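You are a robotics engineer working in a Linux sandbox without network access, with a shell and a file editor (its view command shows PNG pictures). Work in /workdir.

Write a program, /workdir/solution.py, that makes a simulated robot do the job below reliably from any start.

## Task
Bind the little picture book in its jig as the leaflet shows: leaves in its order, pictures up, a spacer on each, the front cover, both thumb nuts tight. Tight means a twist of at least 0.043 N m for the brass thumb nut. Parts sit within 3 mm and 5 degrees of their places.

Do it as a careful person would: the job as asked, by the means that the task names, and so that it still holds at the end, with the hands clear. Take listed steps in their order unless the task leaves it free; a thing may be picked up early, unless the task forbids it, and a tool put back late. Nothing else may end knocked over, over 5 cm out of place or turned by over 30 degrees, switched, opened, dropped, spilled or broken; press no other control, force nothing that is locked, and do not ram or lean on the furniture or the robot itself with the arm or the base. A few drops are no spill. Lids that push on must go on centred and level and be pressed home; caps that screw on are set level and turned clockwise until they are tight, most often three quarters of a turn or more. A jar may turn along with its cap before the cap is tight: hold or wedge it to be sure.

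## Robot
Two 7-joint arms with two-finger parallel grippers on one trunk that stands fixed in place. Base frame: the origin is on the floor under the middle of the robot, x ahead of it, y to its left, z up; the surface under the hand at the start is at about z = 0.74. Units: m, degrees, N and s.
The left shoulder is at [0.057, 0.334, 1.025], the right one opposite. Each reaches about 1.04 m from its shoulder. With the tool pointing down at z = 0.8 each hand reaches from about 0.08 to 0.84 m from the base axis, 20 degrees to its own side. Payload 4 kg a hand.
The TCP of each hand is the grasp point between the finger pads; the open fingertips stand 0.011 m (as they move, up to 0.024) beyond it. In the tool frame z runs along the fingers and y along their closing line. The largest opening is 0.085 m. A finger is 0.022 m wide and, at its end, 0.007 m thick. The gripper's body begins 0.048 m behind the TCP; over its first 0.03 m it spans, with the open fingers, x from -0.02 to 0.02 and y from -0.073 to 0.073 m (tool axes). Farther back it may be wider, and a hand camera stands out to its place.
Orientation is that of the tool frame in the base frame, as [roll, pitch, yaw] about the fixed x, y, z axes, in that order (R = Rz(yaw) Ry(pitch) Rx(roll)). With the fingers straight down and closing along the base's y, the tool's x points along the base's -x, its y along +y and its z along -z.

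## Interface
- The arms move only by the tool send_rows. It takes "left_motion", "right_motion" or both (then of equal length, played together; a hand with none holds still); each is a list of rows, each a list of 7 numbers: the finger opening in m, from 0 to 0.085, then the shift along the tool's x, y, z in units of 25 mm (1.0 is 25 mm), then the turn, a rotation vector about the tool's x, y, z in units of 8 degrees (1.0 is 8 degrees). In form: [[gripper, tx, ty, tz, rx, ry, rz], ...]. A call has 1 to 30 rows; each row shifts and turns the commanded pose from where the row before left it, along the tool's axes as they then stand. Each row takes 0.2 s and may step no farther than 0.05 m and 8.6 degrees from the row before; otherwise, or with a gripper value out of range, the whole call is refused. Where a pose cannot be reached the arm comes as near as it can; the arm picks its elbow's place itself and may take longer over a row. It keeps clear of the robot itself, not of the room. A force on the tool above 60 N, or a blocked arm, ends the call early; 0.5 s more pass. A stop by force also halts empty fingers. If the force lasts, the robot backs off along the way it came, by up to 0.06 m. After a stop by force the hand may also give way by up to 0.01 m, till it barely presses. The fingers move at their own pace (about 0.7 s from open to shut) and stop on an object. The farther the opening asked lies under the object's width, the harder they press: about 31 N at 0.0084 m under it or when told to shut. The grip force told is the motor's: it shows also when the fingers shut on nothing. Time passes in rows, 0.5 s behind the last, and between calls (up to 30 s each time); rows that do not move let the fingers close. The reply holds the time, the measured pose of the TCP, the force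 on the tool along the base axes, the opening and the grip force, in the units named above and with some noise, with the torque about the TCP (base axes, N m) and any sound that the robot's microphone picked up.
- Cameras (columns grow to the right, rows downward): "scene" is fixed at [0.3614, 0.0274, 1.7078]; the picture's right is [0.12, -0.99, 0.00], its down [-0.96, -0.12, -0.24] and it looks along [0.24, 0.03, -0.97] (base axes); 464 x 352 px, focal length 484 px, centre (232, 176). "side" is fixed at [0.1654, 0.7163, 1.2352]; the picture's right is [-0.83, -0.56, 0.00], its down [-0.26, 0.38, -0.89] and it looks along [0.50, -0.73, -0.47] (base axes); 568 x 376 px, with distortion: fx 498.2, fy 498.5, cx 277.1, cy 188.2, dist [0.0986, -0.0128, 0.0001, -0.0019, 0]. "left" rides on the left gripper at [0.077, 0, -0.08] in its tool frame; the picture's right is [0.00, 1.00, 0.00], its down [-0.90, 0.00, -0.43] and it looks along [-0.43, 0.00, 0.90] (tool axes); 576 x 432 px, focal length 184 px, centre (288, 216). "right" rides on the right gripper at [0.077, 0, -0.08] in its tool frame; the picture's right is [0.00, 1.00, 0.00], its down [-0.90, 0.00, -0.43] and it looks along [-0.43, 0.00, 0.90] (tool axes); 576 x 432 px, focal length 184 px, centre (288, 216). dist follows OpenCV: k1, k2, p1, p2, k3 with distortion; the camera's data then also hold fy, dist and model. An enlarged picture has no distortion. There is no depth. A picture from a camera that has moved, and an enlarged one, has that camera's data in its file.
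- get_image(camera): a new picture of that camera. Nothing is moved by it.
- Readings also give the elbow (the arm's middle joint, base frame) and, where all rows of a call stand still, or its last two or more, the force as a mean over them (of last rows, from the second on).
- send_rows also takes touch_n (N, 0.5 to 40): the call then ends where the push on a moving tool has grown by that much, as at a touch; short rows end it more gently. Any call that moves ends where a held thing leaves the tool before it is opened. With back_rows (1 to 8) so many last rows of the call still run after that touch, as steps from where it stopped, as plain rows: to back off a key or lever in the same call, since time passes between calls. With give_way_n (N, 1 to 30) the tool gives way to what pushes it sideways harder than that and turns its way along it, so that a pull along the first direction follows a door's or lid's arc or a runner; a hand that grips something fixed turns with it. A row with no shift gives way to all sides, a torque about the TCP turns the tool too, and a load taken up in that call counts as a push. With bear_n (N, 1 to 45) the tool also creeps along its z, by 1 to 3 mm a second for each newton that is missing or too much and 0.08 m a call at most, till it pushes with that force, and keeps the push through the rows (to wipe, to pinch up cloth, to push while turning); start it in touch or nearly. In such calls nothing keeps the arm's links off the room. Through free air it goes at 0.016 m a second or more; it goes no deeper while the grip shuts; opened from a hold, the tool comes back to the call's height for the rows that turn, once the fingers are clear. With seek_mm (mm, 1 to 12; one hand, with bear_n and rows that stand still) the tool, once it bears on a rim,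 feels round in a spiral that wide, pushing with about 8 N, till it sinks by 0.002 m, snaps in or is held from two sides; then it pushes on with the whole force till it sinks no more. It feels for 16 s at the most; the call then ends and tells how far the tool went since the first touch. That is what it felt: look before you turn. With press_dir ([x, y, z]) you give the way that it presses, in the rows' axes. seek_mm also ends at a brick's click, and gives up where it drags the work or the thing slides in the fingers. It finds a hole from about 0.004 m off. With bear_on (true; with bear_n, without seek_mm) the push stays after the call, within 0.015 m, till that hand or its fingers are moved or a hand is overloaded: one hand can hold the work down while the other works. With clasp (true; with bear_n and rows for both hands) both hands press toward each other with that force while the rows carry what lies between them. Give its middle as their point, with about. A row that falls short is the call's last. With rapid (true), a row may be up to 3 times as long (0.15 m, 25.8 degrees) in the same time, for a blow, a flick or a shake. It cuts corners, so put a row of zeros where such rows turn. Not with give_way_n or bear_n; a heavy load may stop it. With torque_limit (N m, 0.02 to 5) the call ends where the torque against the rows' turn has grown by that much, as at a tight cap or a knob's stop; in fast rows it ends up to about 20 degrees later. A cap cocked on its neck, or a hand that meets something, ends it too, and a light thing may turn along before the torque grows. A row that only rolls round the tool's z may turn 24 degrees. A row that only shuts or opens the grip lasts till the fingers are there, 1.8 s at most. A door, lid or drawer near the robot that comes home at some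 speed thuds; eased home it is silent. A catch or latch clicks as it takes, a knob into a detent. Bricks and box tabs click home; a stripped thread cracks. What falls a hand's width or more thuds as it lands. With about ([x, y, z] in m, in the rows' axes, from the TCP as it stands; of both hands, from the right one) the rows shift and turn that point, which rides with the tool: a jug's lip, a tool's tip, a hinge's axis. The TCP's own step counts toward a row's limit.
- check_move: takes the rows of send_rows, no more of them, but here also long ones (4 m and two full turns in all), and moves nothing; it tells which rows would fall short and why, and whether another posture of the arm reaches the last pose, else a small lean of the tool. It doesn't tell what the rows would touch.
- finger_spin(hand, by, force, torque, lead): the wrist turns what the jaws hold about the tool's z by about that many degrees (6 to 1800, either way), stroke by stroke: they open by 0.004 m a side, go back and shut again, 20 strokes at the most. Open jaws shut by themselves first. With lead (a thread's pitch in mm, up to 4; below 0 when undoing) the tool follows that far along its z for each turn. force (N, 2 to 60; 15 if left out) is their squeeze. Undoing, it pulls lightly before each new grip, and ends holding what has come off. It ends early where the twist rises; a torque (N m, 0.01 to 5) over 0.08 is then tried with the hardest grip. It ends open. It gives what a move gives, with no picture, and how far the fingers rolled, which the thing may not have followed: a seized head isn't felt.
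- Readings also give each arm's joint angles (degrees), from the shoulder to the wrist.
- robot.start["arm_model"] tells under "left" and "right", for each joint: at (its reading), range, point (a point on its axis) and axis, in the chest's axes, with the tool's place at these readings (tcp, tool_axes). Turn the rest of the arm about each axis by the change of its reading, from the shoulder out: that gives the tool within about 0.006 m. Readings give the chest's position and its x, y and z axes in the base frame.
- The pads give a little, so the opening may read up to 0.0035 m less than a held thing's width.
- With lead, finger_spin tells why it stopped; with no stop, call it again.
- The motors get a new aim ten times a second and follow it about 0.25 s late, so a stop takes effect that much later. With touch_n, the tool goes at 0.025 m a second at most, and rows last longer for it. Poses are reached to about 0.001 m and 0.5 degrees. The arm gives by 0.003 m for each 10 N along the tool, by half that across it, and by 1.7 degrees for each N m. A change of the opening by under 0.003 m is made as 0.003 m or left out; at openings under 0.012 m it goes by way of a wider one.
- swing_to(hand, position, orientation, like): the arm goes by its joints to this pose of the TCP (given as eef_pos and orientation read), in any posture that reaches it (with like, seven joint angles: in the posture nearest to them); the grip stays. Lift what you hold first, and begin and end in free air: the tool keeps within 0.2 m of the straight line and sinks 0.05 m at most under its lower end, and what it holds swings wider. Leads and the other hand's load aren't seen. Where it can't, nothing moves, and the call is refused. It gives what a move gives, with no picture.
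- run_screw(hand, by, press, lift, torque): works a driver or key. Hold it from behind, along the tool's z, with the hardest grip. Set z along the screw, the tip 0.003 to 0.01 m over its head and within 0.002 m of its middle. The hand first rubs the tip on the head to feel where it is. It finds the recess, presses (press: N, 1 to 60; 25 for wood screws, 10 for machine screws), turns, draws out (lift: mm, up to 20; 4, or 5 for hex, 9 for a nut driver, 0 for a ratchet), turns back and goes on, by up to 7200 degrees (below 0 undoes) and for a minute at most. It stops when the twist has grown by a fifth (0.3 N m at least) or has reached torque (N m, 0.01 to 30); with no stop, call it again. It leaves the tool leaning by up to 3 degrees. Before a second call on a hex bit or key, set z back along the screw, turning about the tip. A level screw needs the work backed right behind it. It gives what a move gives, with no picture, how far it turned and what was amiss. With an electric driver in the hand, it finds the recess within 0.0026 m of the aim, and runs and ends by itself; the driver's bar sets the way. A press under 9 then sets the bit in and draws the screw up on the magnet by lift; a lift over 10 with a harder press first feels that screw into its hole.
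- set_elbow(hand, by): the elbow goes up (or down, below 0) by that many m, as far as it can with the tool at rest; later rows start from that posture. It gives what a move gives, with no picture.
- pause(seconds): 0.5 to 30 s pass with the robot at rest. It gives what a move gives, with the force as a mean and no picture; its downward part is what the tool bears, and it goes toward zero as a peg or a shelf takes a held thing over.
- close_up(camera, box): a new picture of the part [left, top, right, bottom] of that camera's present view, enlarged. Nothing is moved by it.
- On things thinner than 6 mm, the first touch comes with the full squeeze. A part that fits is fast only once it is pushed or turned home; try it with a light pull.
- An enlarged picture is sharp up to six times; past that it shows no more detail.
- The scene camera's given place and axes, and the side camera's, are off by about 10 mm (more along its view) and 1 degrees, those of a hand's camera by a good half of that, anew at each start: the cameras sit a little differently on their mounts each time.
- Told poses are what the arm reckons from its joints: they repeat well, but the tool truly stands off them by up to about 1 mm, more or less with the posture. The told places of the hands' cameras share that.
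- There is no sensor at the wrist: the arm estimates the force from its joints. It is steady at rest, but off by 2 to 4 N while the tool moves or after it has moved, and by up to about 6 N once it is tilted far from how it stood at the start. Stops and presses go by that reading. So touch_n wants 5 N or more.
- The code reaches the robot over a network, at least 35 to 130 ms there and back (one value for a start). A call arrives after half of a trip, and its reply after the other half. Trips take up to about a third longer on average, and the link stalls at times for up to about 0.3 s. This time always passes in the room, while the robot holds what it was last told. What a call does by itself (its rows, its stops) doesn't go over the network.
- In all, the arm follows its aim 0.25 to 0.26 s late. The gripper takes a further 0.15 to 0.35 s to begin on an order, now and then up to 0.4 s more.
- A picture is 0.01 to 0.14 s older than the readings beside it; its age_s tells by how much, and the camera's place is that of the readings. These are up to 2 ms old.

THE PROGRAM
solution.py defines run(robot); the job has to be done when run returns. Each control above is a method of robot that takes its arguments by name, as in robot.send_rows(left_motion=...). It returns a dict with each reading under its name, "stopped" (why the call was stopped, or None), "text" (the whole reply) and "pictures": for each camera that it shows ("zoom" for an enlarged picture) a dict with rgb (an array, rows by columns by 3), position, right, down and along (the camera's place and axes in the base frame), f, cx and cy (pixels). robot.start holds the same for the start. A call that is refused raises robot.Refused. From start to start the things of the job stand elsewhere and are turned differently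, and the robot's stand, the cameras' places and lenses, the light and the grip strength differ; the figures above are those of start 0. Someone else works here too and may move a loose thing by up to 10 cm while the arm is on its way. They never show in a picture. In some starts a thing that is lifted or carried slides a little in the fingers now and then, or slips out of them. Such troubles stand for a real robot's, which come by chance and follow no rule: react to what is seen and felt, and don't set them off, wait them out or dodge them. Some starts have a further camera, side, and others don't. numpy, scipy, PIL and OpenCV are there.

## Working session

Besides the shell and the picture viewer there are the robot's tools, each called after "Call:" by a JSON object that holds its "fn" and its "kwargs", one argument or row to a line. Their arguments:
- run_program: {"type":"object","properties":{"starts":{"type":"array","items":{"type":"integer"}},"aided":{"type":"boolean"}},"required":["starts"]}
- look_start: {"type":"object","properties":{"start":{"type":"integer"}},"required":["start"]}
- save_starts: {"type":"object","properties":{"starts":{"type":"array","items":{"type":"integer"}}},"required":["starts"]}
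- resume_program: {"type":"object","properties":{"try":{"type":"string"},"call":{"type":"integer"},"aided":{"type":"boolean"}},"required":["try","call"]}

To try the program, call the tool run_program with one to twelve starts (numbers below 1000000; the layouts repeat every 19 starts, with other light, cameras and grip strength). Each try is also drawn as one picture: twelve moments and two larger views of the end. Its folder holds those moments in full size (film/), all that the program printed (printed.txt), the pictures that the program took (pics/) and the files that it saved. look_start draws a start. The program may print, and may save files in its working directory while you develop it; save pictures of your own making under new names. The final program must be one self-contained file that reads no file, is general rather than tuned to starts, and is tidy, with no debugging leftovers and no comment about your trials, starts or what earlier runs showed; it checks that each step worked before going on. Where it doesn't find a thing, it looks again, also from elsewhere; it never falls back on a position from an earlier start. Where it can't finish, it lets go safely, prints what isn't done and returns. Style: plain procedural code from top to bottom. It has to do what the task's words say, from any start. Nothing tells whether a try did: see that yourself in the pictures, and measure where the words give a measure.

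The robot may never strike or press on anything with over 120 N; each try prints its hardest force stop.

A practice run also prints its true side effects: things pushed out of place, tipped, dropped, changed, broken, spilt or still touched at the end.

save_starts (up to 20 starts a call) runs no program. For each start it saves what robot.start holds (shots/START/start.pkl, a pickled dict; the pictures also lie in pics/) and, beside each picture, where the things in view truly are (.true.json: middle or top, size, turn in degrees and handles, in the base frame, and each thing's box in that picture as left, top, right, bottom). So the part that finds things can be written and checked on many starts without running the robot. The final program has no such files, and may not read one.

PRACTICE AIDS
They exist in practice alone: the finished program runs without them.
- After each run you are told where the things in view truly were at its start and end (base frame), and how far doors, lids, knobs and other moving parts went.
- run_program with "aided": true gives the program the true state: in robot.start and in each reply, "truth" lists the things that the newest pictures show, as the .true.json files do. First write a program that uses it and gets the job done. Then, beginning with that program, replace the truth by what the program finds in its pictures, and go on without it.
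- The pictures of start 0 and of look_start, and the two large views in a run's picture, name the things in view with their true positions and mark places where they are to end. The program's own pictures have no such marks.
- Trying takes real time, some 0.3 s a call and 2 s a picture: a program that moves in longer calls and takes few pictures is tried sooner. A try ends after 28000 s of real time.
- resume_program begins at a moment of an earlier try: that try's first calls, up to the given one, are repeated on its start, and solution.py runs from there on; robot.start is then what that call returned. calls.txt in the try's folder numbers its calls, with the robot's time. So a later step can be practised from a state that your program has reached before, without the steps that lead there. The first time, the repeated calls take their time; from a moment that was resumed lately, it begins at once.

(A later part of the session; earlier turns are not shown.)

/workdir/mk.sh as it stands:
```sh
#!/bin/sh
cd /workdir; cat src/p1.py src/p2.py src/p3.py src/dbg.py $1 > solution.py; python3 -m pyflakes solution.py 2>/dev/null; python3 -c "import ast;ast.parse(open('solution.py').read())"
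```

```bash
cd /workdir && grep -v "  mv" runs/045_start134/log.txt | grep -v "spot" | cut -c1-170 | head -30; ./mk.sh
```

```text
 825.5 #1 STATE s0
 825.5 #1 STEP 20.0
 831.1 #5 fit001 measure_jig jig q 1.00 n 238 (609.2 138.0 761.8|0.0 -0.0 90.1) d (0.2 0.6 0.2|0.0 -0.0 -0.2)
 832.9 #8 fit002 fit_top cover q 0.00 n 0 (609.2 138.0 779.8|0.0 0.0 90.1) d (0.0 0.0 0.0|0.0 0.0 -0.0) jig: (0.0 0.0 18.0|0.0 0.0 -0.0)
 832.9 #9 wide009
 832.9 #17 RESEAT (-113.9 150.9 -0.2|-0.4 0.0 32.4)
 858.4 #34 fit019 measure_jig jig q 1.00 n 238 (609.0 137.8 761.9|0.0 -0.0 90.2) d (-0.2 0.1 0.1|0.0 -0.0 0.0)
 860.1 #37 fit020 fit_top cover q 0.96 n 221 (608.7 139.0 782.6|-0.1 -1.4 90.5) d (1.2 0.3 2.7|-0.1 -1.4 0.3) jig: (1.2 0.3 20.7|-0.1 -1.4 0.3)
 860.1 #37 RESEAT (1.2 0.3 20.7|-0.1 -1.4 0.3)
 881.2 #51 fit021 measure_jig jig q 1.00 n 238 (609.2 138.0 762.0|0.0 -0.0 90.2) d (0.2 -0.2 0.1|0.0 -0.0 0.0)
 882.9 #54 fit022 fit_top cover q 0.99 n 229 (609.5 137.9 779.6|-0.0 0.3 90.5) d (-0.2 -0.3 -0.4|-0.0 0.3 0.3) jig: (-0.2 -0.3 17.6|-0.0 0.3 0.3)
 882.9 #54 PLAN nut ('left', -50, 0, [-50])
 890.4 #59 fit023 nut_on_post crown q 0.90 n 129 (589.8 137.7 789.1|0.0 0.0 0.0) d (0.6 -0.3 1.8|0.0 0.0 0.0) jig: (-0.3 19.4 27.1|0.0 0.0 -90.2)
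 890.4 #59 NUT gap 5.11
 900.4 #64 fit024 nut_on_post crown q 0.83 n 119 (589.9 137.9 789.4|0.0 0.0 0.0) d (0.0 0.2 0.3|0.0 0.0 0.0) jig: (-0.1 19.3 27.4|0.0 0.0 -90.2)
 900.4 #64 NUT gap 5.38
 962.0 #67 SPIN 720.0 6 None
 971.4 #73 fit025 nut_on_post crown q 0.85 n 123 (589.6 138.1 787.2|0.0 0.0 0.0) d (-0.3 0.2 -1.7|0.0 0.0 0.0) jig: (0.2 19.6 25.2|0.0 0.0 -90.2)
 971.4 #73 NUT gap 3.15
1032.8 #76 SPIN 720.0 6 None
1043.1 #82 fit026 nut_on_post crown q 0.88 n 126 (588.9 138.4 785.4|0.0 0.0 0.0) d (-0.7 0.2 -1.3|0.0 0.0 0.0) jig: (0.4 20.3 23.4|0.0 0.0 -90.2)
1043.1 #82 NUT gap 1.40
1101.7 #85 SPIN 611.0 6 the twist at the wrist rose to the torque asked for
1110.2 #91 fit027 nut_on_post crown q 0.77 n 111 (589.2 137.9 783.8|-0.0 0.0 0.0) d (0.3 -0.5 -1.1|-0.0 0.0 0.0) jig: (-0.1 20.0 21.8|-0.0 0.0 -90.2)
1110.2 #91 NUT gap -0.21
1124.9 #94 SPIN 3.0 2 the twist at the wrist rose to the torque asked for
1130.8 #100 fit028 measure_jig jig q 1.00 n 238 (609.3 138.2 761.8|0.0 -0.0 89.4) d (0.2 -0.1 -0.2|0.0 -0.0 -0.8)
1132.5 #103 fit029 fit_top cover q 0.99 n 229 (609.5 138.1 779.1|0.1 0.3 91.7) d (-0.1 -0.2 -0.8|0.1 0.3 2.3) jig: (-0.1 -0.2 17.2|0.1 0.3 2.3)
1132.5 #103 PRINT True
```

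Call:
{"fn": "run_program", "kwargs": {
  "starts": [138,139,140,141,142,144,145,146,147,149,162,167]
}}

```text
start 138: the program ran to its end; ended at 940 s after 522 calls; force stops 0; side effects: none; picture: runs/046_start138/film.png
truly, at the start (base frame, m): blue picture leaf middle [0.534, 0.143, 0.756], turned -4.0 degrees; card spacer middle [0.46, 0.027, 0.755], turned -69.0 degrees; pink picture leaf middle [0.6, -0.249, 0.756], turned -3.0 degrees; card spacer middle [0.476, -0.014, 0.755], turned -69.0 degrees; green picture leaf middle [0.544, 0.302, 0.756], turned -4.0 degrees; card spacer middle [0.493, -0.054, 0.755], turned -69.0 degrees; yellow picture leaf middle [0.539, 0.223, 0.756], turned -4.0 degrees; card spacer middle [0.509, -0.095, 0.755], turned -69.0 degrees; front cover middle [0.605, -0.169, 0.756], turned -3.0 degrees; brass thumb nut middle [0.488, -0.179, 0.746], turned 87.0 degrees; brass thumb nut middle [0.49, -0.267, 0.746], turned -156.0 degrees; short leaf rest middle [0.603, -0.209, 0.747], turned -93.0 degrees; long leaf rest middle [0.539, 0.223, 0.747], turned -94.0 degrees; red pen barrel middle [0.51, -0.423, 0.794], turned -90.0 degrees; blue pen barrel middle [0.468, -0.423, 0.794], turned -90.0 degrees; purple pen barrel middle [0.552, -0.423, 0.794], turned -90.0 degrees
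truly, at the end (base frame, m): blue picture leaf middle [0.611, -0.009, 0.764], turned -89.0 degrees; card spacer middle [0.611, 0.038, 0.774], turned -90.0 degrees; pink picture leaf middle [0.612, -0.009, 0.769], turned -89.0 degrees; card spacer middle [0.61, 0.038, 0.769], turned -89.0 degrees; green picture leaf middle [0.611, -0.009, 0.773], turned -89.0 degrees; card spacer middle [0.611, 0.038, 0.765], turned -89.0 degrees; yellow picture leaf middle [0.612, -0.009, 0.777], turned -89.0 degrees; card spacer middle [0.611, 0.037, 0.778], turned -89.0 degrees; front cover middle [0.612, -0.009, 0.782], turned -89.0 degrees; brass thumb nut middle [0.59, 0.038, 0.79], turned 140.0 degrees; brass thumb nut middle [0.63, 0.038, 0.79], turned -100.0 degrees; blue pen barrel middle [0.468, -0.423, 0.794], turned -90.0 degrees; red pen refill middle [0.468, -0.469, 0.806], turned -90.0 degrees; red pen barrel middle [0.51, -0.423, 0.794], turned -90.0 degrees; black pen refill middle [0.51, -0.469, 0.806], turned -90.0 degrees; blue tape gun middle [0.429, 0.489, 0.769], turned 10.0 degrees
#521 The book is bound and both thumb nuts are tight.

start 139: the program ran to its end; ended at 1097 s after 682 calls; force stops 0; side effects: none; picture: runs/046_start139/film.png
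truly, at the start (base frame, m): blue picture leaf middle [0.609, 0.179, 0.756], turned -2.0 degrees; card spacer middle [0.461, 0.072, 0.755], turned -83.0 degrees; pink picture leaf middle [0.596, -0.197, 0.756], turned 3.0 degrees; card spacer middle [0.466, 0.029, 0.755], turned -83.0 degrees; green picture leaf middle [0.614, 0.339, 0.756], turned -2.0 degrees; card spacer middle [0.472, -0.015, 0.755], turned -83.0 degrees; yellow picture leaf middle [0.611, 0.259, 0.756], turned -2.0 degrees; card spacer middle [0.478, -0.059, 0.755], turned -83.0 degrees; front cover middle [0.593, -0.117, 0.756], turned 3.0 degrees; brass thumb nut middle [0.473, -0.124, 0.746], turned 81.0 degrees; brass thumb nut middle [0.424, -0.155, 0.746], turned 84.0 degrees; spacer rest middle [0.469, 0.007, 0.747], turned -83.0 degrees; short leaf rest middle [0.594, -0.157, 0.747], turned -87.0 degrees; blue pen barrel middle [0.468, -0.373, 0.794], turned -90.0 degrees; red pen barrel middle [0.51, -0.373, 0.794], turned -90.0 degrees; back cover middle [0.61, 0.04, 0.775], turned -90.0 degrees
truly, at the end (base frame, m): blue picture leaf middle [0.611, 0.04, 0.764], turned -88.0 degrees; card spacer middle [0.603, 0.136, 0.741], turned -84.0 degrees; pink picture leaf middle [0.611, 0.04, 0.769], turned -88.0 degrees; card spacer middle [0.61, 0.087, 0.774], turned -88.0 degrees; green picture leaf middle [0.612, 0.04, 0.773], turned -88.0 degrees; card spacer middle [0.61, 0.087, 0.765], turned -88.0 degrees; yellow picture leaf middle [0.611, 0.04, 0.777], turned -88.0 degrees; card spacer middle [0.609, 0.087, 0.769], turned -88.0 degrees; front cover middle [0.611, 0.04, 0.782], turned -88.0 degrees; brass thumb nut middle [0.59, 0.087, 0.79], turned 124.0 degrees; brass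 thumb nut middle [0.63, 0.087, 0.79], turned 128.0 degrees; red pen refill middle [0.468, -0.419, 0.806], turned -90.0 degrees; blue pen barrel middle [0.468, -0.373, 0.794], turned -90.0 degrees; black pen refill middle [0.51, -0.419, 0.806], turned -90.0 degrees; red pen barrel middle [0.51, -0.373, 0.794], turned -90.0 degrees; green pen refill middle [0.552, -0.419, 0.806], turned -90.0 degrees
#681 The book is bound and both thumb nuts are tight.

start 140: the program ran to its end; ended at 1424 s after 984 calls; force stops 0; side effects: none; picture: runs/046_start140/film.png
truly, at the start (base frame, m): blue picture leaf middle [0.598, 0.086, 0.756], turned 8.0 degrees; card spacer middle [0.455, -0.03, 0.755], turned -70.0 degrees; pink picture leaf middle [0.598, -0.322, 0.756], turned -20.0 degrees; card spacer middle [0.47, -0.071, 0.755], turned -70.0 degrees; green picture leaf middle [0.575, 0.244, 0.756], turned 8.0 degrees; card spacer middle [0.485, -0.113, 0.755], turned -70.0 degrees; yellow picture leaf middle [0.586, 0.165, 0.756], turned 8.0 degrees; card spacer middle [0.5, -0.154, 0.755], turned -70.0 degrees; front cover middle [0.625, -0.247, 0.756], turned -20.0 degrees; brass thumb nut middle [0.449, -0.218, 0.746], turned 83.0 degrees; brass thumb nut middle [0.505, -0.288, 0.746], turned 84.0 degrees; short leaf rest middle [0.611, -0.284, 0.747], turned -110.0 degrees; spacer rest middle [0.477, -0.092, 0.747], turned -70.0 degrees; blue pen barrel middle [0.468, -0.473, 0.794], turned -90.0 degrees; red pen barrel middle [0.51, -0.473, 0.794], turned -90.0 degrees; purple pen barrel middle [0.552, -0.473, 0.794], turned -90.0 degrees
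truly, at the end (base frame, m): blue picture leaf middle [0.611, -0.059, 0.764], turned -89.0 degrees; card spacer middle [0.61, -0.012, 0.769], turned -89.0 degrees; pink picture leaf middle [0.611, -0.059, 0.769], turned -89.0 degrees; card spacer middle [0.61, -0.012, 0.765], turned -89.0 degrees; green picture leaf middle [0.611, -0.059, 0.773], turned -89.0 degrees; card spacer middle [0.61, -0.012, 0.774], turned -89.0 degrees; yellow picture leaf middle [0.611, -0.059, 0.777], turned -89.0 degrees; card spacer middle [0.609, -0.012, 0.778], turned -89.0 degrees; front cover middle [0.61, -0.059, 0.782], turned -89.0 degrees; brass thumb nut middle [0.629, -0.012, 0.79], turned 3.0 degrees; brass thumb nut middle [0.589, -0.012, 0.79], turned -175.0 degrees; blue pen barrel middle [0.468, -0.473, 0.794], turned -90.0 degrees; blue tape gun middle [0.429, 0.439, 0.769], turned 10.0 degrees; red pen refill middle [0.468, -0.519, 0.806], turned -90.0 degrees; red pen barrel middle [0.51, -0.473, 0.794], turned -90.0 degrees; black pen refill middle [0.51, -0.519, 0.806], turned -90.0 degrees
#863 Setback: the thumb nut is not where it was
#983 The book is bound and both thumb nuts are tight.

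start 141: the program ran to its end; ended at 963 s after 509 calls; force stops 0; side effects: none; picture: runs/046_start141/film.png
truly, at the start (base frame, m): blue picture leaf middle [0.582, 0.134, 0.756], turned -11.0 degrees; card spacer middle [0.482, 0.05, 0.755], turned -104.0 degrees; pink picture leaf middle [0.606, -0.253, 0.756], turned 7.0 degrees; card spacer middle [0.471, 0.008, 0.755], turned -104.0 degrees; green picture leaf middle [0.612, 0.292, 0.756], turned -11.0 degrees; card spacer middle [0.461, -0.035, 0.755], turned -104.0 degrees; yellow picture leaf middle [0.597, 0.213, 0.756], turned -11.0 degrees; card spacer middle [0.45, -0.078, 0.755], turned -104.0 degrees; front cover middle [0.596, -0.173, 0.756], turned 7.0 degrees; brass thumb nut middle [0.49, -0.18, 0.746], turned 89.0 degrees; brass thumb nut middle [0.5, -0.244, 0.746], turned 118.0 degrees; long leaf rest middle [0.597, 0.213, 0.747], turned -101.0 degrees; blue tape gun middle [0.429, 0.489, 0.769], turned 10.0 degrees; spacer rest middle [0.466, -0.014, 0.747], turned -104.0 degrees; short leaf rest middle [0.601, -0.213, 0.747], turned -83.0 degrees; blue pen barrel middle [0.468, -0.423, 0.794], turned -90.0 degrees
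truly, at the end (base frame, m): blue picture leaf middle [0.611, -0.01, 0.764], turned -89.0 degrees; card spacer middle [0.609, 0.037, 0.778], turned -89.0 degrees; pink picture leaf middle [0.61, -0.01, 0.769], turned -89.0 degrees; card spacer middle [0.61, 0.037, 0.769], turned -89.0 degrees; green picture leaf middle [0.611, -0.01, 0.773], turned -89.0 degrees; card spacer middle [0.61, 0.037, 0.765], turned -89.0 degrees; yellow picture leaf middle [0.611, -0.01, 0.777], turned -89.0 degrees; card spacer middle [0.61, 0.037, 0.774], turned -89.0 degrees; front cover middle [0.611, -0.01, 0.782], turned -89.0 degrees; brass thumb nut middle [0.59, 0.037, 0.79], turned 142.0 degrees; brass thumb nut middle [0.63, 0.037, 0.79], turned 171.0 degrees; blue pen barrel middle [0.468, -0.423, 0.794], turned -90.0 degrees; red pen refill middle [0.468, -0.469, 0.806], turned -90.0 degrees; red pen barrel middle [0.51, -0.423, 0.794], turned -90.0 degrees; black pen refill middle [0.51, -0.469, 0.806], turned -90.0 degrees; blue tape gun middle [0.429, 0.489, 0.769], turned 10.0 degrees
#508 The book is bound and both thumb nuts are tight.

start 142: the program ran to its end; ended at 1020 s after 565 calls; force stops 0; side effects: none; picture: runs/046_start142/film.png
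truly, at the start (base frame, m): blue picture leaf middle [0.499, 0.136, 0.756], turned 3.0 degrees; card spacer middle [0.488, 0.062, 0.755], turned -89.0 degrees; pink picture leaf middle [0.593, -0.268, 0.756], turned 0.0 degrees; card spacer middle [0.489, 0.018, 0.755], turned -89.0 degrees; green picture leaf middle [0.492, 0.296, 0.756], turned 3.0 degrees; card spacer middle [0.49, -0.026, 0.755], turned -89.0 degrees; yellow picture leaf middle [0.495, 0.216, 0.756], turned 3.0 degrees; card spacer middle [0.491, -0.07, 0.755], turned -89.0 degrees; front cover middle [0.593, -0.188, 0.756], turned 0.0 degrees; brass thumb nut middle [0.465, -0.15, 0.746], turned 108.0 degrees; brass thumb nut middle [0.433, -0.083, 0.746], turned 139.0 degrees; short leaf rest middle [0.593, -0.228, 0.747], turned -90.0 degrees; red pen barrel middle [0.51, -0.423, 0.794], turned -90.0 degrees; blue pen barrel middle [0.468, -0.423, 0.794], turned -90.0 degrees; purple pen barrel middle [0.552, -0.423, 0.794], turned -90.0 degrees; black pen barrel middle [0.594, -0.423, 0.794], turned -90.0 degrees
truly, at the end (base frame, m): blue picture leaf middle [0.61, -0.01, 0.764], turned -90.0 degrees; card spacer middle [0.61, 0.037, 0.778], turned -90.0 degrees; pink picture leaf middle [0.61, -0.01, 0.769], turned -91.0 degrees; card spacer middle [0.61, 0.037, 0.769], turned -91.0 degrees; green picture leaf middle [0.61, -0.01, 0.773], turned -90.0 degrees; card spacer middle [0.61, 0.037, 0.765], turned -90.0 degrees; yellow picture leaf middle [0.611, -0.01, 0.777], turned -90.0 degrees; card spacer middle [0.61, 0.037, 0.774], turned -90.0 degrees; front cover middle [0.609, -0.01, 0.782], turned -91.0 degrees; brass thumb nut middle [0.63, 0.037, 0.79], turned 170.0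 degrees; brass thumb nut middle [0.59, 0.037, 0.79], turned 134.0 degrees; blue pen barrel middle [0.468, -0.423, 0.794], turned -90.0 degrees; red pen refill middle [0.468, -0.469, 0.806], turned -90.0 degrees; red pen barrel middle [0.51, -0.423, 0.794], turned -90.0 degrees; black pen refill middle [0.51, -0.469, 0.806], turned -90.0 degrees; blue tape gun middle [0.429, 0.489, 0.769], turned 10.0 degrees
#432 Setback: the left hand was stopped: stopped in row 3 (left hand): the held thing left the tool; the commanded pose is now the meas
#564 The book is bound and both thumb nuts are tight.

start 144: the program ran to its end; ended at 1013 s after 575 calls; force stops 0; side effects: none; picture: runs/046_start144/film.png
truly, at the start (base frame, m): blue picture leaf middle [0.627, 0.176, 0.756], turned 1.0 degrees; card spacer middle [0.494, 0.114, 0.755], turned -88.0 degrees; pink picture leaf middle [0.627, -0.223, 0.756], turned -5.0 degrees; card spacer middle [0.495, 0.07, 0.755], turned -88.0 degrees; green picture leaf middle [0.625, 0.336, 0.756], turned 1.0 degrees; card spacer middle [0.497, 0.026, 0.755], turned -88.0 degrees; yellow picture leaf middle [0.626, 0.256, 0.756], turned 1.0 degrees; card spacer middle [0.498, -0.018, 0.755], turned -88.0 degrees; front cover middle [0.634, -0.144, 0.756], turned -5.0 degrees; brass thumb nut middle [0.574, 0.01, 0.746], turned 115.0 degrees; brass thumb nut middle [0.516, -0.113, 0.746], turned 90.0 degrees; long leaf rest middle [0.626, 0.256, 0.747], turned -89.0 degrees; spacer rest middle [0.496, 0.048, 0.747], turned -88.0 degrees; short leaf rest middle [0.631, -0.184, 0.747], turned -95.0 degrees; blue pen barrel middle [0.518, -0.373, 0.794], turned -90.0 degrees; red pen barrel middle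 [0.56, -0.373, 0.794], turned -90.0 degrees
truly, at the end (base frame, m): blue picture leaf middle [0.662, 0.04, 0.764], turned -88.0 degrees; card spacer middle [0.661, 0.087, 0.774], turned -88.0 degrees; pink picture leaf middle [0.662, 0.04, 0.769], turned -88.0 degrees; card spacer middle [0.66, 0.087, 0.778], turned -88.0 degrees; green picture leaf middle [0.662, 0.04, 0.773], turned -88.0 degrees; card spacer middle [0.659, 0.087, 0.769], turned -88.0 degrees; yellow picture leaf middle [0.662, 0.04, 0.777], turned -88.0 degrees; card spacer middle [0.661, 0.087, 0.765], turned -88.0 degrees; front cover middle [0.662, 0.04, 0.782], turned -88.0 degrees; brass thumb nut middle [0.68, 0.087, 0.79], turned 158.0 degrees; brass thumb nut middle [0.64, 0.087, 0.79], turned 139.0 degrees; red pen refill middle [0.518, -0.419, 0.806], turned -90.0 degrees; blue pen barrel middle [0.518, -0.373, 0.794], turned -90.0 degrees; black pen refill middle [0.56, -0.419, 0.806], turned -90.0 degrees; red pen barrel middle [0.56, -0.373, 0.794], turned -90.0 degrees; blue tape gun middle [0.479, 0.539, 0.769], turned 10.0 degrees
#574 The book is bound and both thumb nuts are tight.

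start 145: the program ran to its end; ended at 1054 s after 687 calls; force stops 0; side effects: none; picture: runs/046_start145/film.png
truly, at the start (base frame, m): blue picture leaf middle [0.646, 0.043, 0.756], turned 2.0 degrees; card spacer middle [0.528, 0.005, 0.755], turned -98.0 degrees; pink picture leaf middle [0.655, -0.33, 0.756], turned 0.0 degrees; card spacer middle [0.522, -0.039, 0.755], turned -98.0 degrees; green picture leaf middle [0.64, 0.203, 0.756], turned 2.0 degrees; card spacer middle [0.516, -0.083, 0.755], turned -98.0 degrees; yellow picture leaf middle [0.643, 0.123, 0.756], turned 2.0 degrees; card spacer middle [0.51, -0.126, 0.755], turned -98.0 degrees; front cover middle [0.655, -0.25, 0.756], turned 0.0 degrees; brass thumb nut middle [0.57, -0.183, 0.746], turned 96.0 degrees; brass thumb nut middle [0.481, -0.203, 0.746], turned -125.0 degrees; spacer rest middle [0.519, -0.061, 0.747], turned -98.0 degrees; short leaf rest middle [0.655, -0.29, 0.747], turned -90.0 degrees; back cover middle [0.66, -0.11, 0.775], turned -90.0 degrees; binding jig middle [0.66, -0.11, 0.751], turned -90.0 degrees; long leaf rest middle [0.643, 0.123, 0.747], turned -88.0 degrees
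truly, at the end (base frame, m): blue picture leaf middle [0.661, -0.11, 0.764], turned -89.0 degrees; card spacer middle [0.66, -0.063, 0.769], turned -89.0 degrees; pink picture leaf middle [0.661, -0.11, 0.769], turned -89.0 degrees; card spacer middle [0.66, -0.063, 0.765], turned -90.0 degrees; green picture leaf middle [0.661, -0.11, 0.773], turned -89.0 degrees; card spacer middle [0.66, -0.063, 0.774], turned -90.0 degrees; yellow picture leaf middle [0.661, -0.11, 0.777], turned -89.0 degrees; card spacer middle [0.66, -0.063, 0.778], turned -90.0 degrees; front cover middle [0.661, -0.11, 0.782], turned -89.0 degrees; brass thumb nut middle [0.641, -0.063, 0.79], turned 147.0 degrees; brass thumb nut middle [0.681, -0.063, 0.79], turned -152.0 degrees; blue tape gun middle [0.479, 0.389, 0.769], turned 10.0 degrees; blue pen barrel middle [0.518, -0.523, 0.794], turned -90.0 degrees; red pen refill middle [0.518, -0.569, 0.806], turned -90.0 degrees; red pen barrel middle [0.56, -0.523, 0.794], turned -90.0 degrees; brown carton right bottom flap middle [0.36, 0.605, 0.744], turned to -0.0 degrees (shut 90.0, open 0.0)
truly, parts that move: brown carton right bottom flap turns from 90 (shut) to 0 (open) degrees: -0 at the start, -0 to -0 on the way, -0 at the end
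#476 Setback: the thumb nut cannot be made out in the fingers
#686 The book is bound and both thumb nuts are tight.

start 146: the program ran to its end; ended at 967 s after 567 calls; force stops 0; side effects: none; picture: runs/046_start146/film.png
truly, at the start (base frame, m): blue picture leaf middle [0.544, 0.184, 0.756], turned -2.0 degrees; card spacer middle [0.478, 0.117, 0.755], turned -89.0 degrees; pink picture leaf middle [0.592, -0.177, 0.756], turned -2.0 degrees; card spacer middle [0.479, 0.073, 0.755], turned -89.0 degrees; green picture leaf middle [0.55, 0.344, 0.756], turned -2.0 degrees; card spacer middle [0.479, 0.029, 0.755], turned -89.0 degrees; yellow picture leaf middle [0.547, 0.264, 0.756], turned -2.0 degrees; card spacer middle [0.48, -0.015, 0.755], turned -89.0 degrees; front cover middle [0.595, -0.097, 0.756], turned -2.0 degrees; brass thumb nut middle [0.471, -0.085, 0.746], turned 101.0 degrees; brass thumb nut middle [0.435, -0.102, 0.746], turned -16.0 degrees; long leaf rest middle [0.547, 0.264, 0.747], turned -92.0 degrees; blue tape gun middle [0.429, 0.539, 0.769], turned 10.0 degrees; blue pen barrel middle [0.468, -0.373, 0.794], turned -90.0 degrees; red pen barrel middle [0.51, -0.373, 0.794], turned -90.0 degrees; short leaf rest middle [0.593, -0.137, 0.747], turned -92.0 degrees
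truly, at the end (base frame, m): blue picture leaf middle [0.611, 0.041, 0.764], turned -90.0 degrees; card spacer middle [0.611, 0.087, 0.774], turned -89.0 degrees; pink picture leaf middle [0.612, 0.04, 0.769], turned -89.0 degrees; card spacer middle [0.611, 0.087, 0.778], turned -88.0 degrees; green picture leaf middle [0.611, 0.04, 0.773], turned -89.0 degrees; card spacer middle [0.611, 0.087, 0.769], turned -89.0 degrees; yellow picture leaf middle [0.612, 0.04, 0.777], turned -88.0 degrees; card spacer middle [0.611, 0.087, 0.765], turned -89.0 degrees; front cover middle [0.612, 0.04, 0.782], turned -88.0 degrees; brass thumb nut middle [0.59, 0.087, 0.79], turned 144.0 degrees; brass thumb nut middle [0.63, 0.087, 0.79], turned 30.0 degrees; red pen refill middle [0.468, -0.419, 0.806], turned -90.0 degrees; blue pen barrel middle [0.468, -0.373, 0.794], turned -90.0 degrees; black pen refill middle [0.51, -0.419, 0.806], turned -90.0 degrees; red pen barrel middle [0.51, -0.373, 0.794], turned -90.0 degrees; green pen refill middle [0.552, -0.419, 0.806], turned -90.0 degrees
#566 The book is bound and both thumb nuts are tight.

start 147: the program ran to its end; ended at 953 s after 519 calls; force stops 0; side effects: none; picture: runs/046_start147/film.png
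truly, at the start (base frame, m): blue picture leaf middle [0.517, 0.133, 0.756], turned 0.0 degrees; card spacer middle [0.491, 0.06, 0.755], turned -81.0 degrees; pink picture leaf middle [0.603, -0.228, 0.756], turned 13.0 degrees; card spacer middle [0.498, 0.016, 0.755], turned -81.0 degrees; green picture leaf middle [0.518, 0.293, 0.756], turned 0.0 degrees; card spacer middle [0.505, -0.027, 0.755], turned -81.0 degrees; yellow picture leaf middle [0.517, 0.213, 0.756], turned 0.0 degrees; card spacer middle [0.512, -0.07, 0.755], turned -81.0 degrees; front cover middle [0.585, -0.15, 0.756], turned 13.0 degrees; brass thumb nut middle [0.46, -0.163, 0.746], turned 86.0 degrees; brass thumb nut middle [0.501, -0.257, 0.746], turned -15.0 degrees; long leaf rest middle [0.517, 0.213, 0.747], turned -90.0 degrees; blue tape gun middle [0.429, 0.489, 0.769], turned 10.0 degrees; spacer rest middle [0.501, -0.005, 0.747], turned -81.0 degrees; back cover middle [0.61, -0.01, 0.775], turned -90.0 degrees; binding jig middle [0.61, -0.01, 0.751], turned -90.0 degrees
truly, at the end (base frame, m): blue picture leaf middle [0.611, -0.01, 0.764], turned -90.0 degrees; card spacer middle [0.611, 0.038, 0.778], turned -90.0 degrees; pink picture leaf middle [0.61, -0.01, 0.769], turned -90.0 degrees; card spacer middle [0.611, 0.037, 0.769], turned -90.0 degrees; green picture leaf middle [0.611, -0.009, 0.773], turned -90.0 degrees; card spacer middle [0.611, 0.038, 0.765], turned -90.0 degrees; yellow picture leaf middle [0.611, -0.009, 0.777], turned -90.0 degrees; card spacer middle [0.611, 0.037, 0.774], turned -90.0 degrees; front cover middle [0.611, -0.01, 0.782], turned -90.0 degrees; brass thumb nut middle [0.59, 0.037, 0.79], turned 138.0 degrees; brass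 thumb nut middle [0.63, 0.037, 0.79], turned 36.0 degrees; blue pen barrel middle [0.468, -0.423, 0.794], turned -90.0 degrees; red pen refill middle [0.468, -0.469, 0.806], turned -90.0 degrees; red pen barrel middle [0.51, -0.423, 0.794], turned -90.0 degrees; black pen refill middle [0.51, -0.469, 0.806], turned -90.0 degrees; blue tape gun middle [0.429, 0.489, 0.769], turned 10.0 degrees
#518 The book is bound and both thumb nuts are tight.

start 149: the program ran to its end; ended at 949 s after 506 calls; force stops 0; side effects: none; picture: runs/046_start149/film.png
truly, at the start (base frame, m): blue picture leaf middle [0.548, 0.125, 0.756], turned 1.0 degrees; card spacer middle [0.455, 0.055, 0.755], turned -73.0 degrees; pink picture leaf middle [0.599, -0.25, 0.756], turned -7.0 degrees; card spacer middle [0.467, 0.012, 0.755], turned -73.0 degrees; green picture leaf middle [0.546, 0.285, 0.756], turned 1.0 degrees; card spacer middle [0.48, -0.03, 0.755], turned -73.0 degrees; yellow picture leaf middle [0.547, 0.205, 0.756], turned 1.0 degrees; card spacer middle [0.493, -0.072, 0.755], turned -73.0 degrees; front cover middle [0.608, -0.171, 0.756], turned -7.0 degrees; brass thumb nut middle [0.522, -0.174, 0.746], turned 75.0 degrees; brass thumb nut middle [0.473, -0.234, 0.746], turned 110.0 degrees; long leaf rest middle [0.547, 0.205, 0.747], turned -89.0 degrees; blue tape gun middle [0.429, 0.489, 0.769], turned 10.0 degrees; spacer rest middle [0.474, -0.009, 0.747], turned -73.0 degrees; short leaf rest middle [0.603, -0.21, 0.747], turned -97.0 degrees; back cover middle [0.61, -0.01, 0.775], turned -90.0 degrees
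truly, at the end (base frame, m): blue picture leaf middle [0.61, -0.009, 0.764], turned -90.0 degrees; card spacer middle [0.61, 0.038, 0.778], turned -91.0 degrees; pink picture leaf middle [0.61, -0.009, 0.769], turned -90.0 degrees; card spacer middle [0.611, 0.038, 0.769], turned -90.0 degrees; green picture leaf middle [0.611, -0.009, 0.773], turned -91.0 degrees; card spacer middle [0.61, 0.038, 0.765], turned -90.0 degrees; yellow picture leaf middle [0.61, -0.009, 0.777], turned -90.0 degrees; card spacer middle [0.61, 0.038, 0.774], turned -91.0 degrees; front cover middle [0.61, -0.009, 0.782], turned -90.0 degrees; brass thumb nut middle [0.591, 0.037, 0.79], turned 132.0 degrees; brass thumb nut middle [0.631, 0.037, 0.79], turned 167.0 degrees; blue pen barrel middle [0.468, -0.423, 0.794], turned -90.0 degrees; red pen refill middle [0.468, -0.469, 0.806], turned -90.0 degrees; red pen barrel middle [0.51, -0.423, 0.794], turned -90.0 degrees; black pen refill middle [0.51, -0.469, 0.806], turned -90.0 degrees; blue tape gun middle [0.429, 0.489, 0.769], turned 10.0 degrees
#505 The book is bound and both thumb nuts are tight.

start 162: the program ran to its end; ended at 1032 s after 640 calls; force stops 0; side effects: none; picture: runs/046_start162/film.png
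truly, at the start (base frame, m): blue picture leaf middle [0.7, 0.075, 0.756], turned 5.0 degrees; card spacer middle [0.583, 0.058, 0.755], turned -93.0 degrees; pink picture leaf middle [0.702, -0.286, 0.756], turned -2.0 degrees; card spacer middle [0.58, 0.014, 0.755], turned -93.0 degrees; green picture leaf middle [0.686, 0.235, 0.756], turned 5.0 degrees; card spacer middle [0.578, -0.03, 0.755], turned -93.0 degrees; yellow picture leaf middle [0.693, 0.155, 0.756], turned 5.0 degrees; card spacer middle [0.575, -0.074, 0.755], turned -93.0 degrees; front cover middle [0.705, -0.206, 0.756], turned -2.0 degrees; brass thumb nut middle [0.556, -0.116, 0.746], turned -55.0 degrees; brass thumb nut middle [0.572, -0.169, 0.746], turned 90.0 degrees; blue tape gun middle [0.529, 0.439, 0.769], turned 10.0 degrees; blue pen barrel middle [0.568, -0.473, 0.794], turned -90.0 degrees; short leaf rest middle [0.704, -0.246, 0.747], turned -92.0 degrees; red pen barrel middle [0.61, -0.473, 0.794], turned -90.0 degrees; long leaf rest middle [0.693, 0.155, 0.747], turned -85.0 degrees
truly, at the end (base frame, m): blue picture leaf middle [0.71, -0.059, 0.764], turned -89.0 degrees; card spacer middle [0.709, -0.012, 0.778], turned -89.0 degrees; pink picture leaf middle [0.709, -0.059, 0.769], turned -89.0 degrees; card spacer middle [0.71, -0.012, 0.774], turned -89.0 degrees; green picture leaf middle [0.709, -0.059, 0.773], turned -89.0 degrees; card spacer middle [0.709, -0.012, 0.765], turned -89.0 degrees; yellow picture leaf middle [0.709, -0.059, 0.777], turned -89.0 degrees; card spacer middle [0.708, -0.012, 0.77], turned -89.0 degrees; front cover middle [0.709, -0.06, 0.782], turned -89.0 degrees; brass thumb nut middle [0.689, -0.013, 0.79], turned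 -1.0 degrees; brass thumb nut middle [0.729, -0.012, 0.79], turned 113.0 degrees; blue pen barrel middle [0.568, -0.473, 0.794], turned -90.0 degrees; blue tape gun middle [0.529, 0.439, 0.769], turned 10.0 degrees; red pen refill middle [0.568, -0.519, 0.806], turned -90.0 degrees; red pen barrel middle [0.61, -0.473, 0.794], turned -90.0 degrees; black pen refill middle [0.61, -0.519, 0.806], turned -90.0 degrees
#639 The book is bound and both thumb nuts are tight.

start 167: the program ran to its end; ended at 1271 s after 825 calls; force stops 0; side effects: none; picture: runs/046_start167/film.png
truly, at the start (base frame, m): blue picture leaf middle [0.678, 0.086, 0.756], turned -11.0 degrees; card spacer middle [0.651, -0.002, 0.755], turned -88.0 degrees; pink picture leaf middle [0.754, -0.283, 0.756], turned 10.0 degrees; card spacer middle [0.653, -0.046, 0.755], turned -88.0 degrees; green picture leaf middle [0.71, 0.243, 0.756], turned -11.0 degrees; card spacer middle [0.654, -0.09, 0.755], turned -88.0 degrees; yellow picture leaf middle [0.694, 0.164, 0.756], turned -11.0 degrees; card spacer middle [0.656, -0.134, 0.755], turned -88.0 degrees; front cover middle [0.74, -0.204, 0.756], turned 10.0 degrees; brass thumb nut middle [0.592, -0.13, 0.746], turned -169.0 degrees; brass thumb nut middle [0.638, -0.241, 0.746], turned 115.0 degrees; long leaf rest middle [0.694, 0.164, 0.747], turned -101.0 degrees; blue pen barrel middle [0.618, -0.473, 0.794], turned -90.0 degrees; spacer rest middle [0.653, -0.068, 0.747], turned -88.0 degrees; red pen barrel middle [0.66, -0.473, 0.794], turned -90.0 degrees; short leaf rest middle [0.747, -0.244, 0.747], turned -80.0 degrees
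truly, at the end (base frame, m): blue picture leaf middle [0.758, -0.061, 0.764], turned -88.0 degrees; card spacer middle [0.756, -0.015, 0.778], turned -90.0 degrees; pink picture leaf middle [0.757, -0.062, 0.769], turned -89.0 degrees; card spacer middle [0.756, -0.015, 0.774], turned -89.0 degrees; green picture leaf middle [0.757, -0.062, 0.773], turned -88.0 degrees; card spacer middle [0.756, -0.014, 0.765], turned -88.0 degrees; yellow picture leaf middle [0.756, -0.062, 0.777], turned -90.0 degrees; card spacer middle [0.756, -0.015, 0.77], turned -89.0 degrees; front cover middle [0.756, -0.062, 0.782], turned -90.0 degrees; brass thumb nut middle [0.737, -0.015, 0.79], turned -137.0 degrees; brass thumb nut middle [0.777, -0.014, 0.79], turned -180.0 degrees; blue tape gun middle [0.579, 0.439, 0.769], turned 10.0 degrees; blue pen barrel middle [0.618, -0.473, 0.794], turned -90.0 degrees; red pen refill middle [0.618, -0.519, 0.806], turned -90.0 degrees; red pen barrel middle [0.66, -0.473, 0.794], turned -90.0 degrees; brown carton right bottom flap middle [0.46, 0.655, 0.744], turned to -0.0 degrees (shut 90.0, open 0.0)
truly, parts that move: brown carton right bottom flap turns from 90 (shut) to 0 (open) degrees: -0 at the start, -0 to -0 on the way, -0 at the end
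#824 The book is bound and both thumb nuts are tight.
```

```bash
cd /workdir && grep -n "STEP\|PRINT\|SOUND" runs/046_start139/log.txt | cut -c1-120; awk '/STEP spacer 15.5/{f=1} /STEP cover/{f=0} f' runs/046_start139/log.txt | cut -c1-200 | head -120
```

```text
134: 127.5 #117 STEP blue 0.0
161: 149.3 #139 STEP spacer 2.0
188: 170.2 #161 STEP pink 4.5
219: 202.3 #187 STEP spacer 6.5
263: 244.9 #226 STEP green 9.0
290: 267.2 #248 STEP spacer 11.0
317: 286.9 #270 STEP yellow 13.5
344: 308.9 #292 STEP spacer 15.5
371: 328.9 #314 STEP cover 18.0
590: 533.2 #515 STEP -20.0
680: 811.6 #595 STEP 20.0
775:1091.8 #681 PRINT The book is bound and both thumb nuts are tight.
 308.9 #292 STEP spacer 15.5
 308.9 #292 PLAN spacer left (-0.0 -0.0 17.3|180.0 0.0 180.0)
 311.3 #293   mv l 6 (460.0 75.3 825.7|180.0 0.0 -82.7) err [-0.31  0.99  0.05] F [1.9, 0.8, 0.7] w 0.0633 0.1  
 312.1 #294   mv l 1 (460.4 74.5 815.9|180.0 0.0 -82.7) err [ 0.09  0.19 -0.57] F [-1.7, 1.3, 2.1] w 0.0633 0.0  
 312.1 #295 fit117 pick_flat spacer q 1.00 n 126 (460.3 72.6 753.2|0.0 0.3 97.1) d (-1.7 0.2 -1.0|0.0 0.3 -0.2)
 312.1 #295 TAKE pick_flat spacer left (460.3 72.6 753.2|0.0 0.3 97.1) grip (-0.0 -0.0 17.3|180.0 0.0 180.0) w 56.0
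 313.2 #296   mv l 1 (459.5 72.7 792.0|179.8 -0.4 -82.7) err [-0.81 -0.01 -0.49] F [-0.1, -1.2, 0.1] w 0.0633 0.1  
 314.4 #297   mv l 3 (460.3 73.0 783.9|179.8 -0.3 -82.8) err [-0.01  0.29 -0.59] F [0.3, 1.6, 1.0] w 0.0633 0.1  
 315.9 #298   mv l 5 (460.4 72.3 771.1|179.8 -0.4 -82.8) err [ 0.09 -0.14  0.08] F [-0.7, 1.8, 2.3] w 0.0633 0.1 {'touch_n': 6} 
 317.3 #299   mv l 2 (460.3 72.4 771.2|179.9 -0.4 -83.2) err [-0.02 -0.03  0.17] F [-0.7, 2.2, 3.6] w 0.056 17.0  
 318.5 #300   mv l 3 (460.0 72.5 791.4|179.8 -0.4 -83.2) err [-0.32  0.07  0.36] F [-0.3, -0.5, 1.6] w 0.056 17.1  
 318.5 #301 fit118 in_hand spacer q 1.00 n 100 (459.8 72.8 773.7|0.6 1.3 96.9) d (-0.4 0.4 0.1|0.4 1.2 -0.1)
 319.6 #302   mv l 2 (460.4 73.3 825.8|179.8 -0.4 -83.2) err [0.11 0.87 0.07] F [-0.7, 1.2, -1.0] w 0.056 17.6  
 321.4 #303   mv l 6 (609.3 87.2 825.8|-179.9 1.1 -90.4) err [-0.42  0.5  -0.14] F [0.1, -0.1, 0.0] w 0.056 17.0  
 322.2 #304   mv l 1 (610.1 87.3 816.5|-179.7 1.2 -90.3) err [ 0.38  0.6  -0.51] F [0.6, 1.7, 1.3] w 0.056 17.3  
 322.2 #305 fit119 in_hand spacer q 1.00 n 100 (610.2 87.5 799.0|0.1 -0.1 89.8) d (-0.0 0.0 0.0|0.0 0.1 -0.0) jig: (0.6 -0.8 38.2|0.1 -0.1 -0.0)
 322.2 #306 fit120 measure_jig jig q 1.00 n 178 (609.7 87.3 760.8|0.0 0.0 89.8) d (0.3 -0.3 0.0|0.0 0.0 -0.0)
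 323.2 #307   mv l 1 (610.1 87.2 816.9|-179.7 1.1 -90.3) err [ 0.12  0.19 -0.15] F [0.6, 1.6, 1.5] w 0.056 17.3  
 324.4 #308   mv l 3 (610.0 86.9 810.0|-179.8 1.1 -90.3) err [ 0.02 -0.11 -0.55] F [0.2, -0.5, 2.4] w 0.056 17.6  
 326.0 #309   mv l 5 (609.9 87.2 798.0|-179.8 1.2 -90.3) err [-0.06  0.1  -0.48] F [-0.6, -0.2, 1.8] w 0.056 16.8 {'touch_n': 6} 
 326.0 #310 fit121 in_hand spacer q 1.00 n 56 (609.8 87.5 780.4|0.1 -0.1 89.8) d (0.0 -0.0 -0.0|-0.1 0.0 -0.0) jig: (0.3 -0.1 19.6|0.1 -0.1 -0.0)
 326.0 #310 RELEASE spacer (609.6 87.5 780.0|0.1 0.0 89.9) slant 0
 327.5 #311   mv l 2 (610.0 87.4 798.4|-179.4 1.2 -90.3) err [ 0.04  0.29 -0.03] F [0.5, 0.1, 1.6] w 0.0665 0.1  
 328.9 #312   mv l 4 (610.0 87.3 831.4|-179.4 1.2 -90.4) err [0.04 0.16 0.44] F [-0.1, 1.4, 0.3] w 0.0665 0.0  
 328.9 #313 fit122 measure_jig jig q 1.00 n 238 (609.6 87.2 760.7|-0.0 0.0 89.8) d (-0.1 0.1 -0.1|-0.0 0.0 -0.0)
 328.9 #314 fit123 in_stack spacer q 1.00 n 82 (610.1 87.5 776.7|0.0 1.3 89.3) d (0.3 -0.5 0.5|0.0 1.3 -0.6) jig: (0.3 -0.5 16.0|0.0 1.3 -0.6)
 328.9 #314 STATE s8
```

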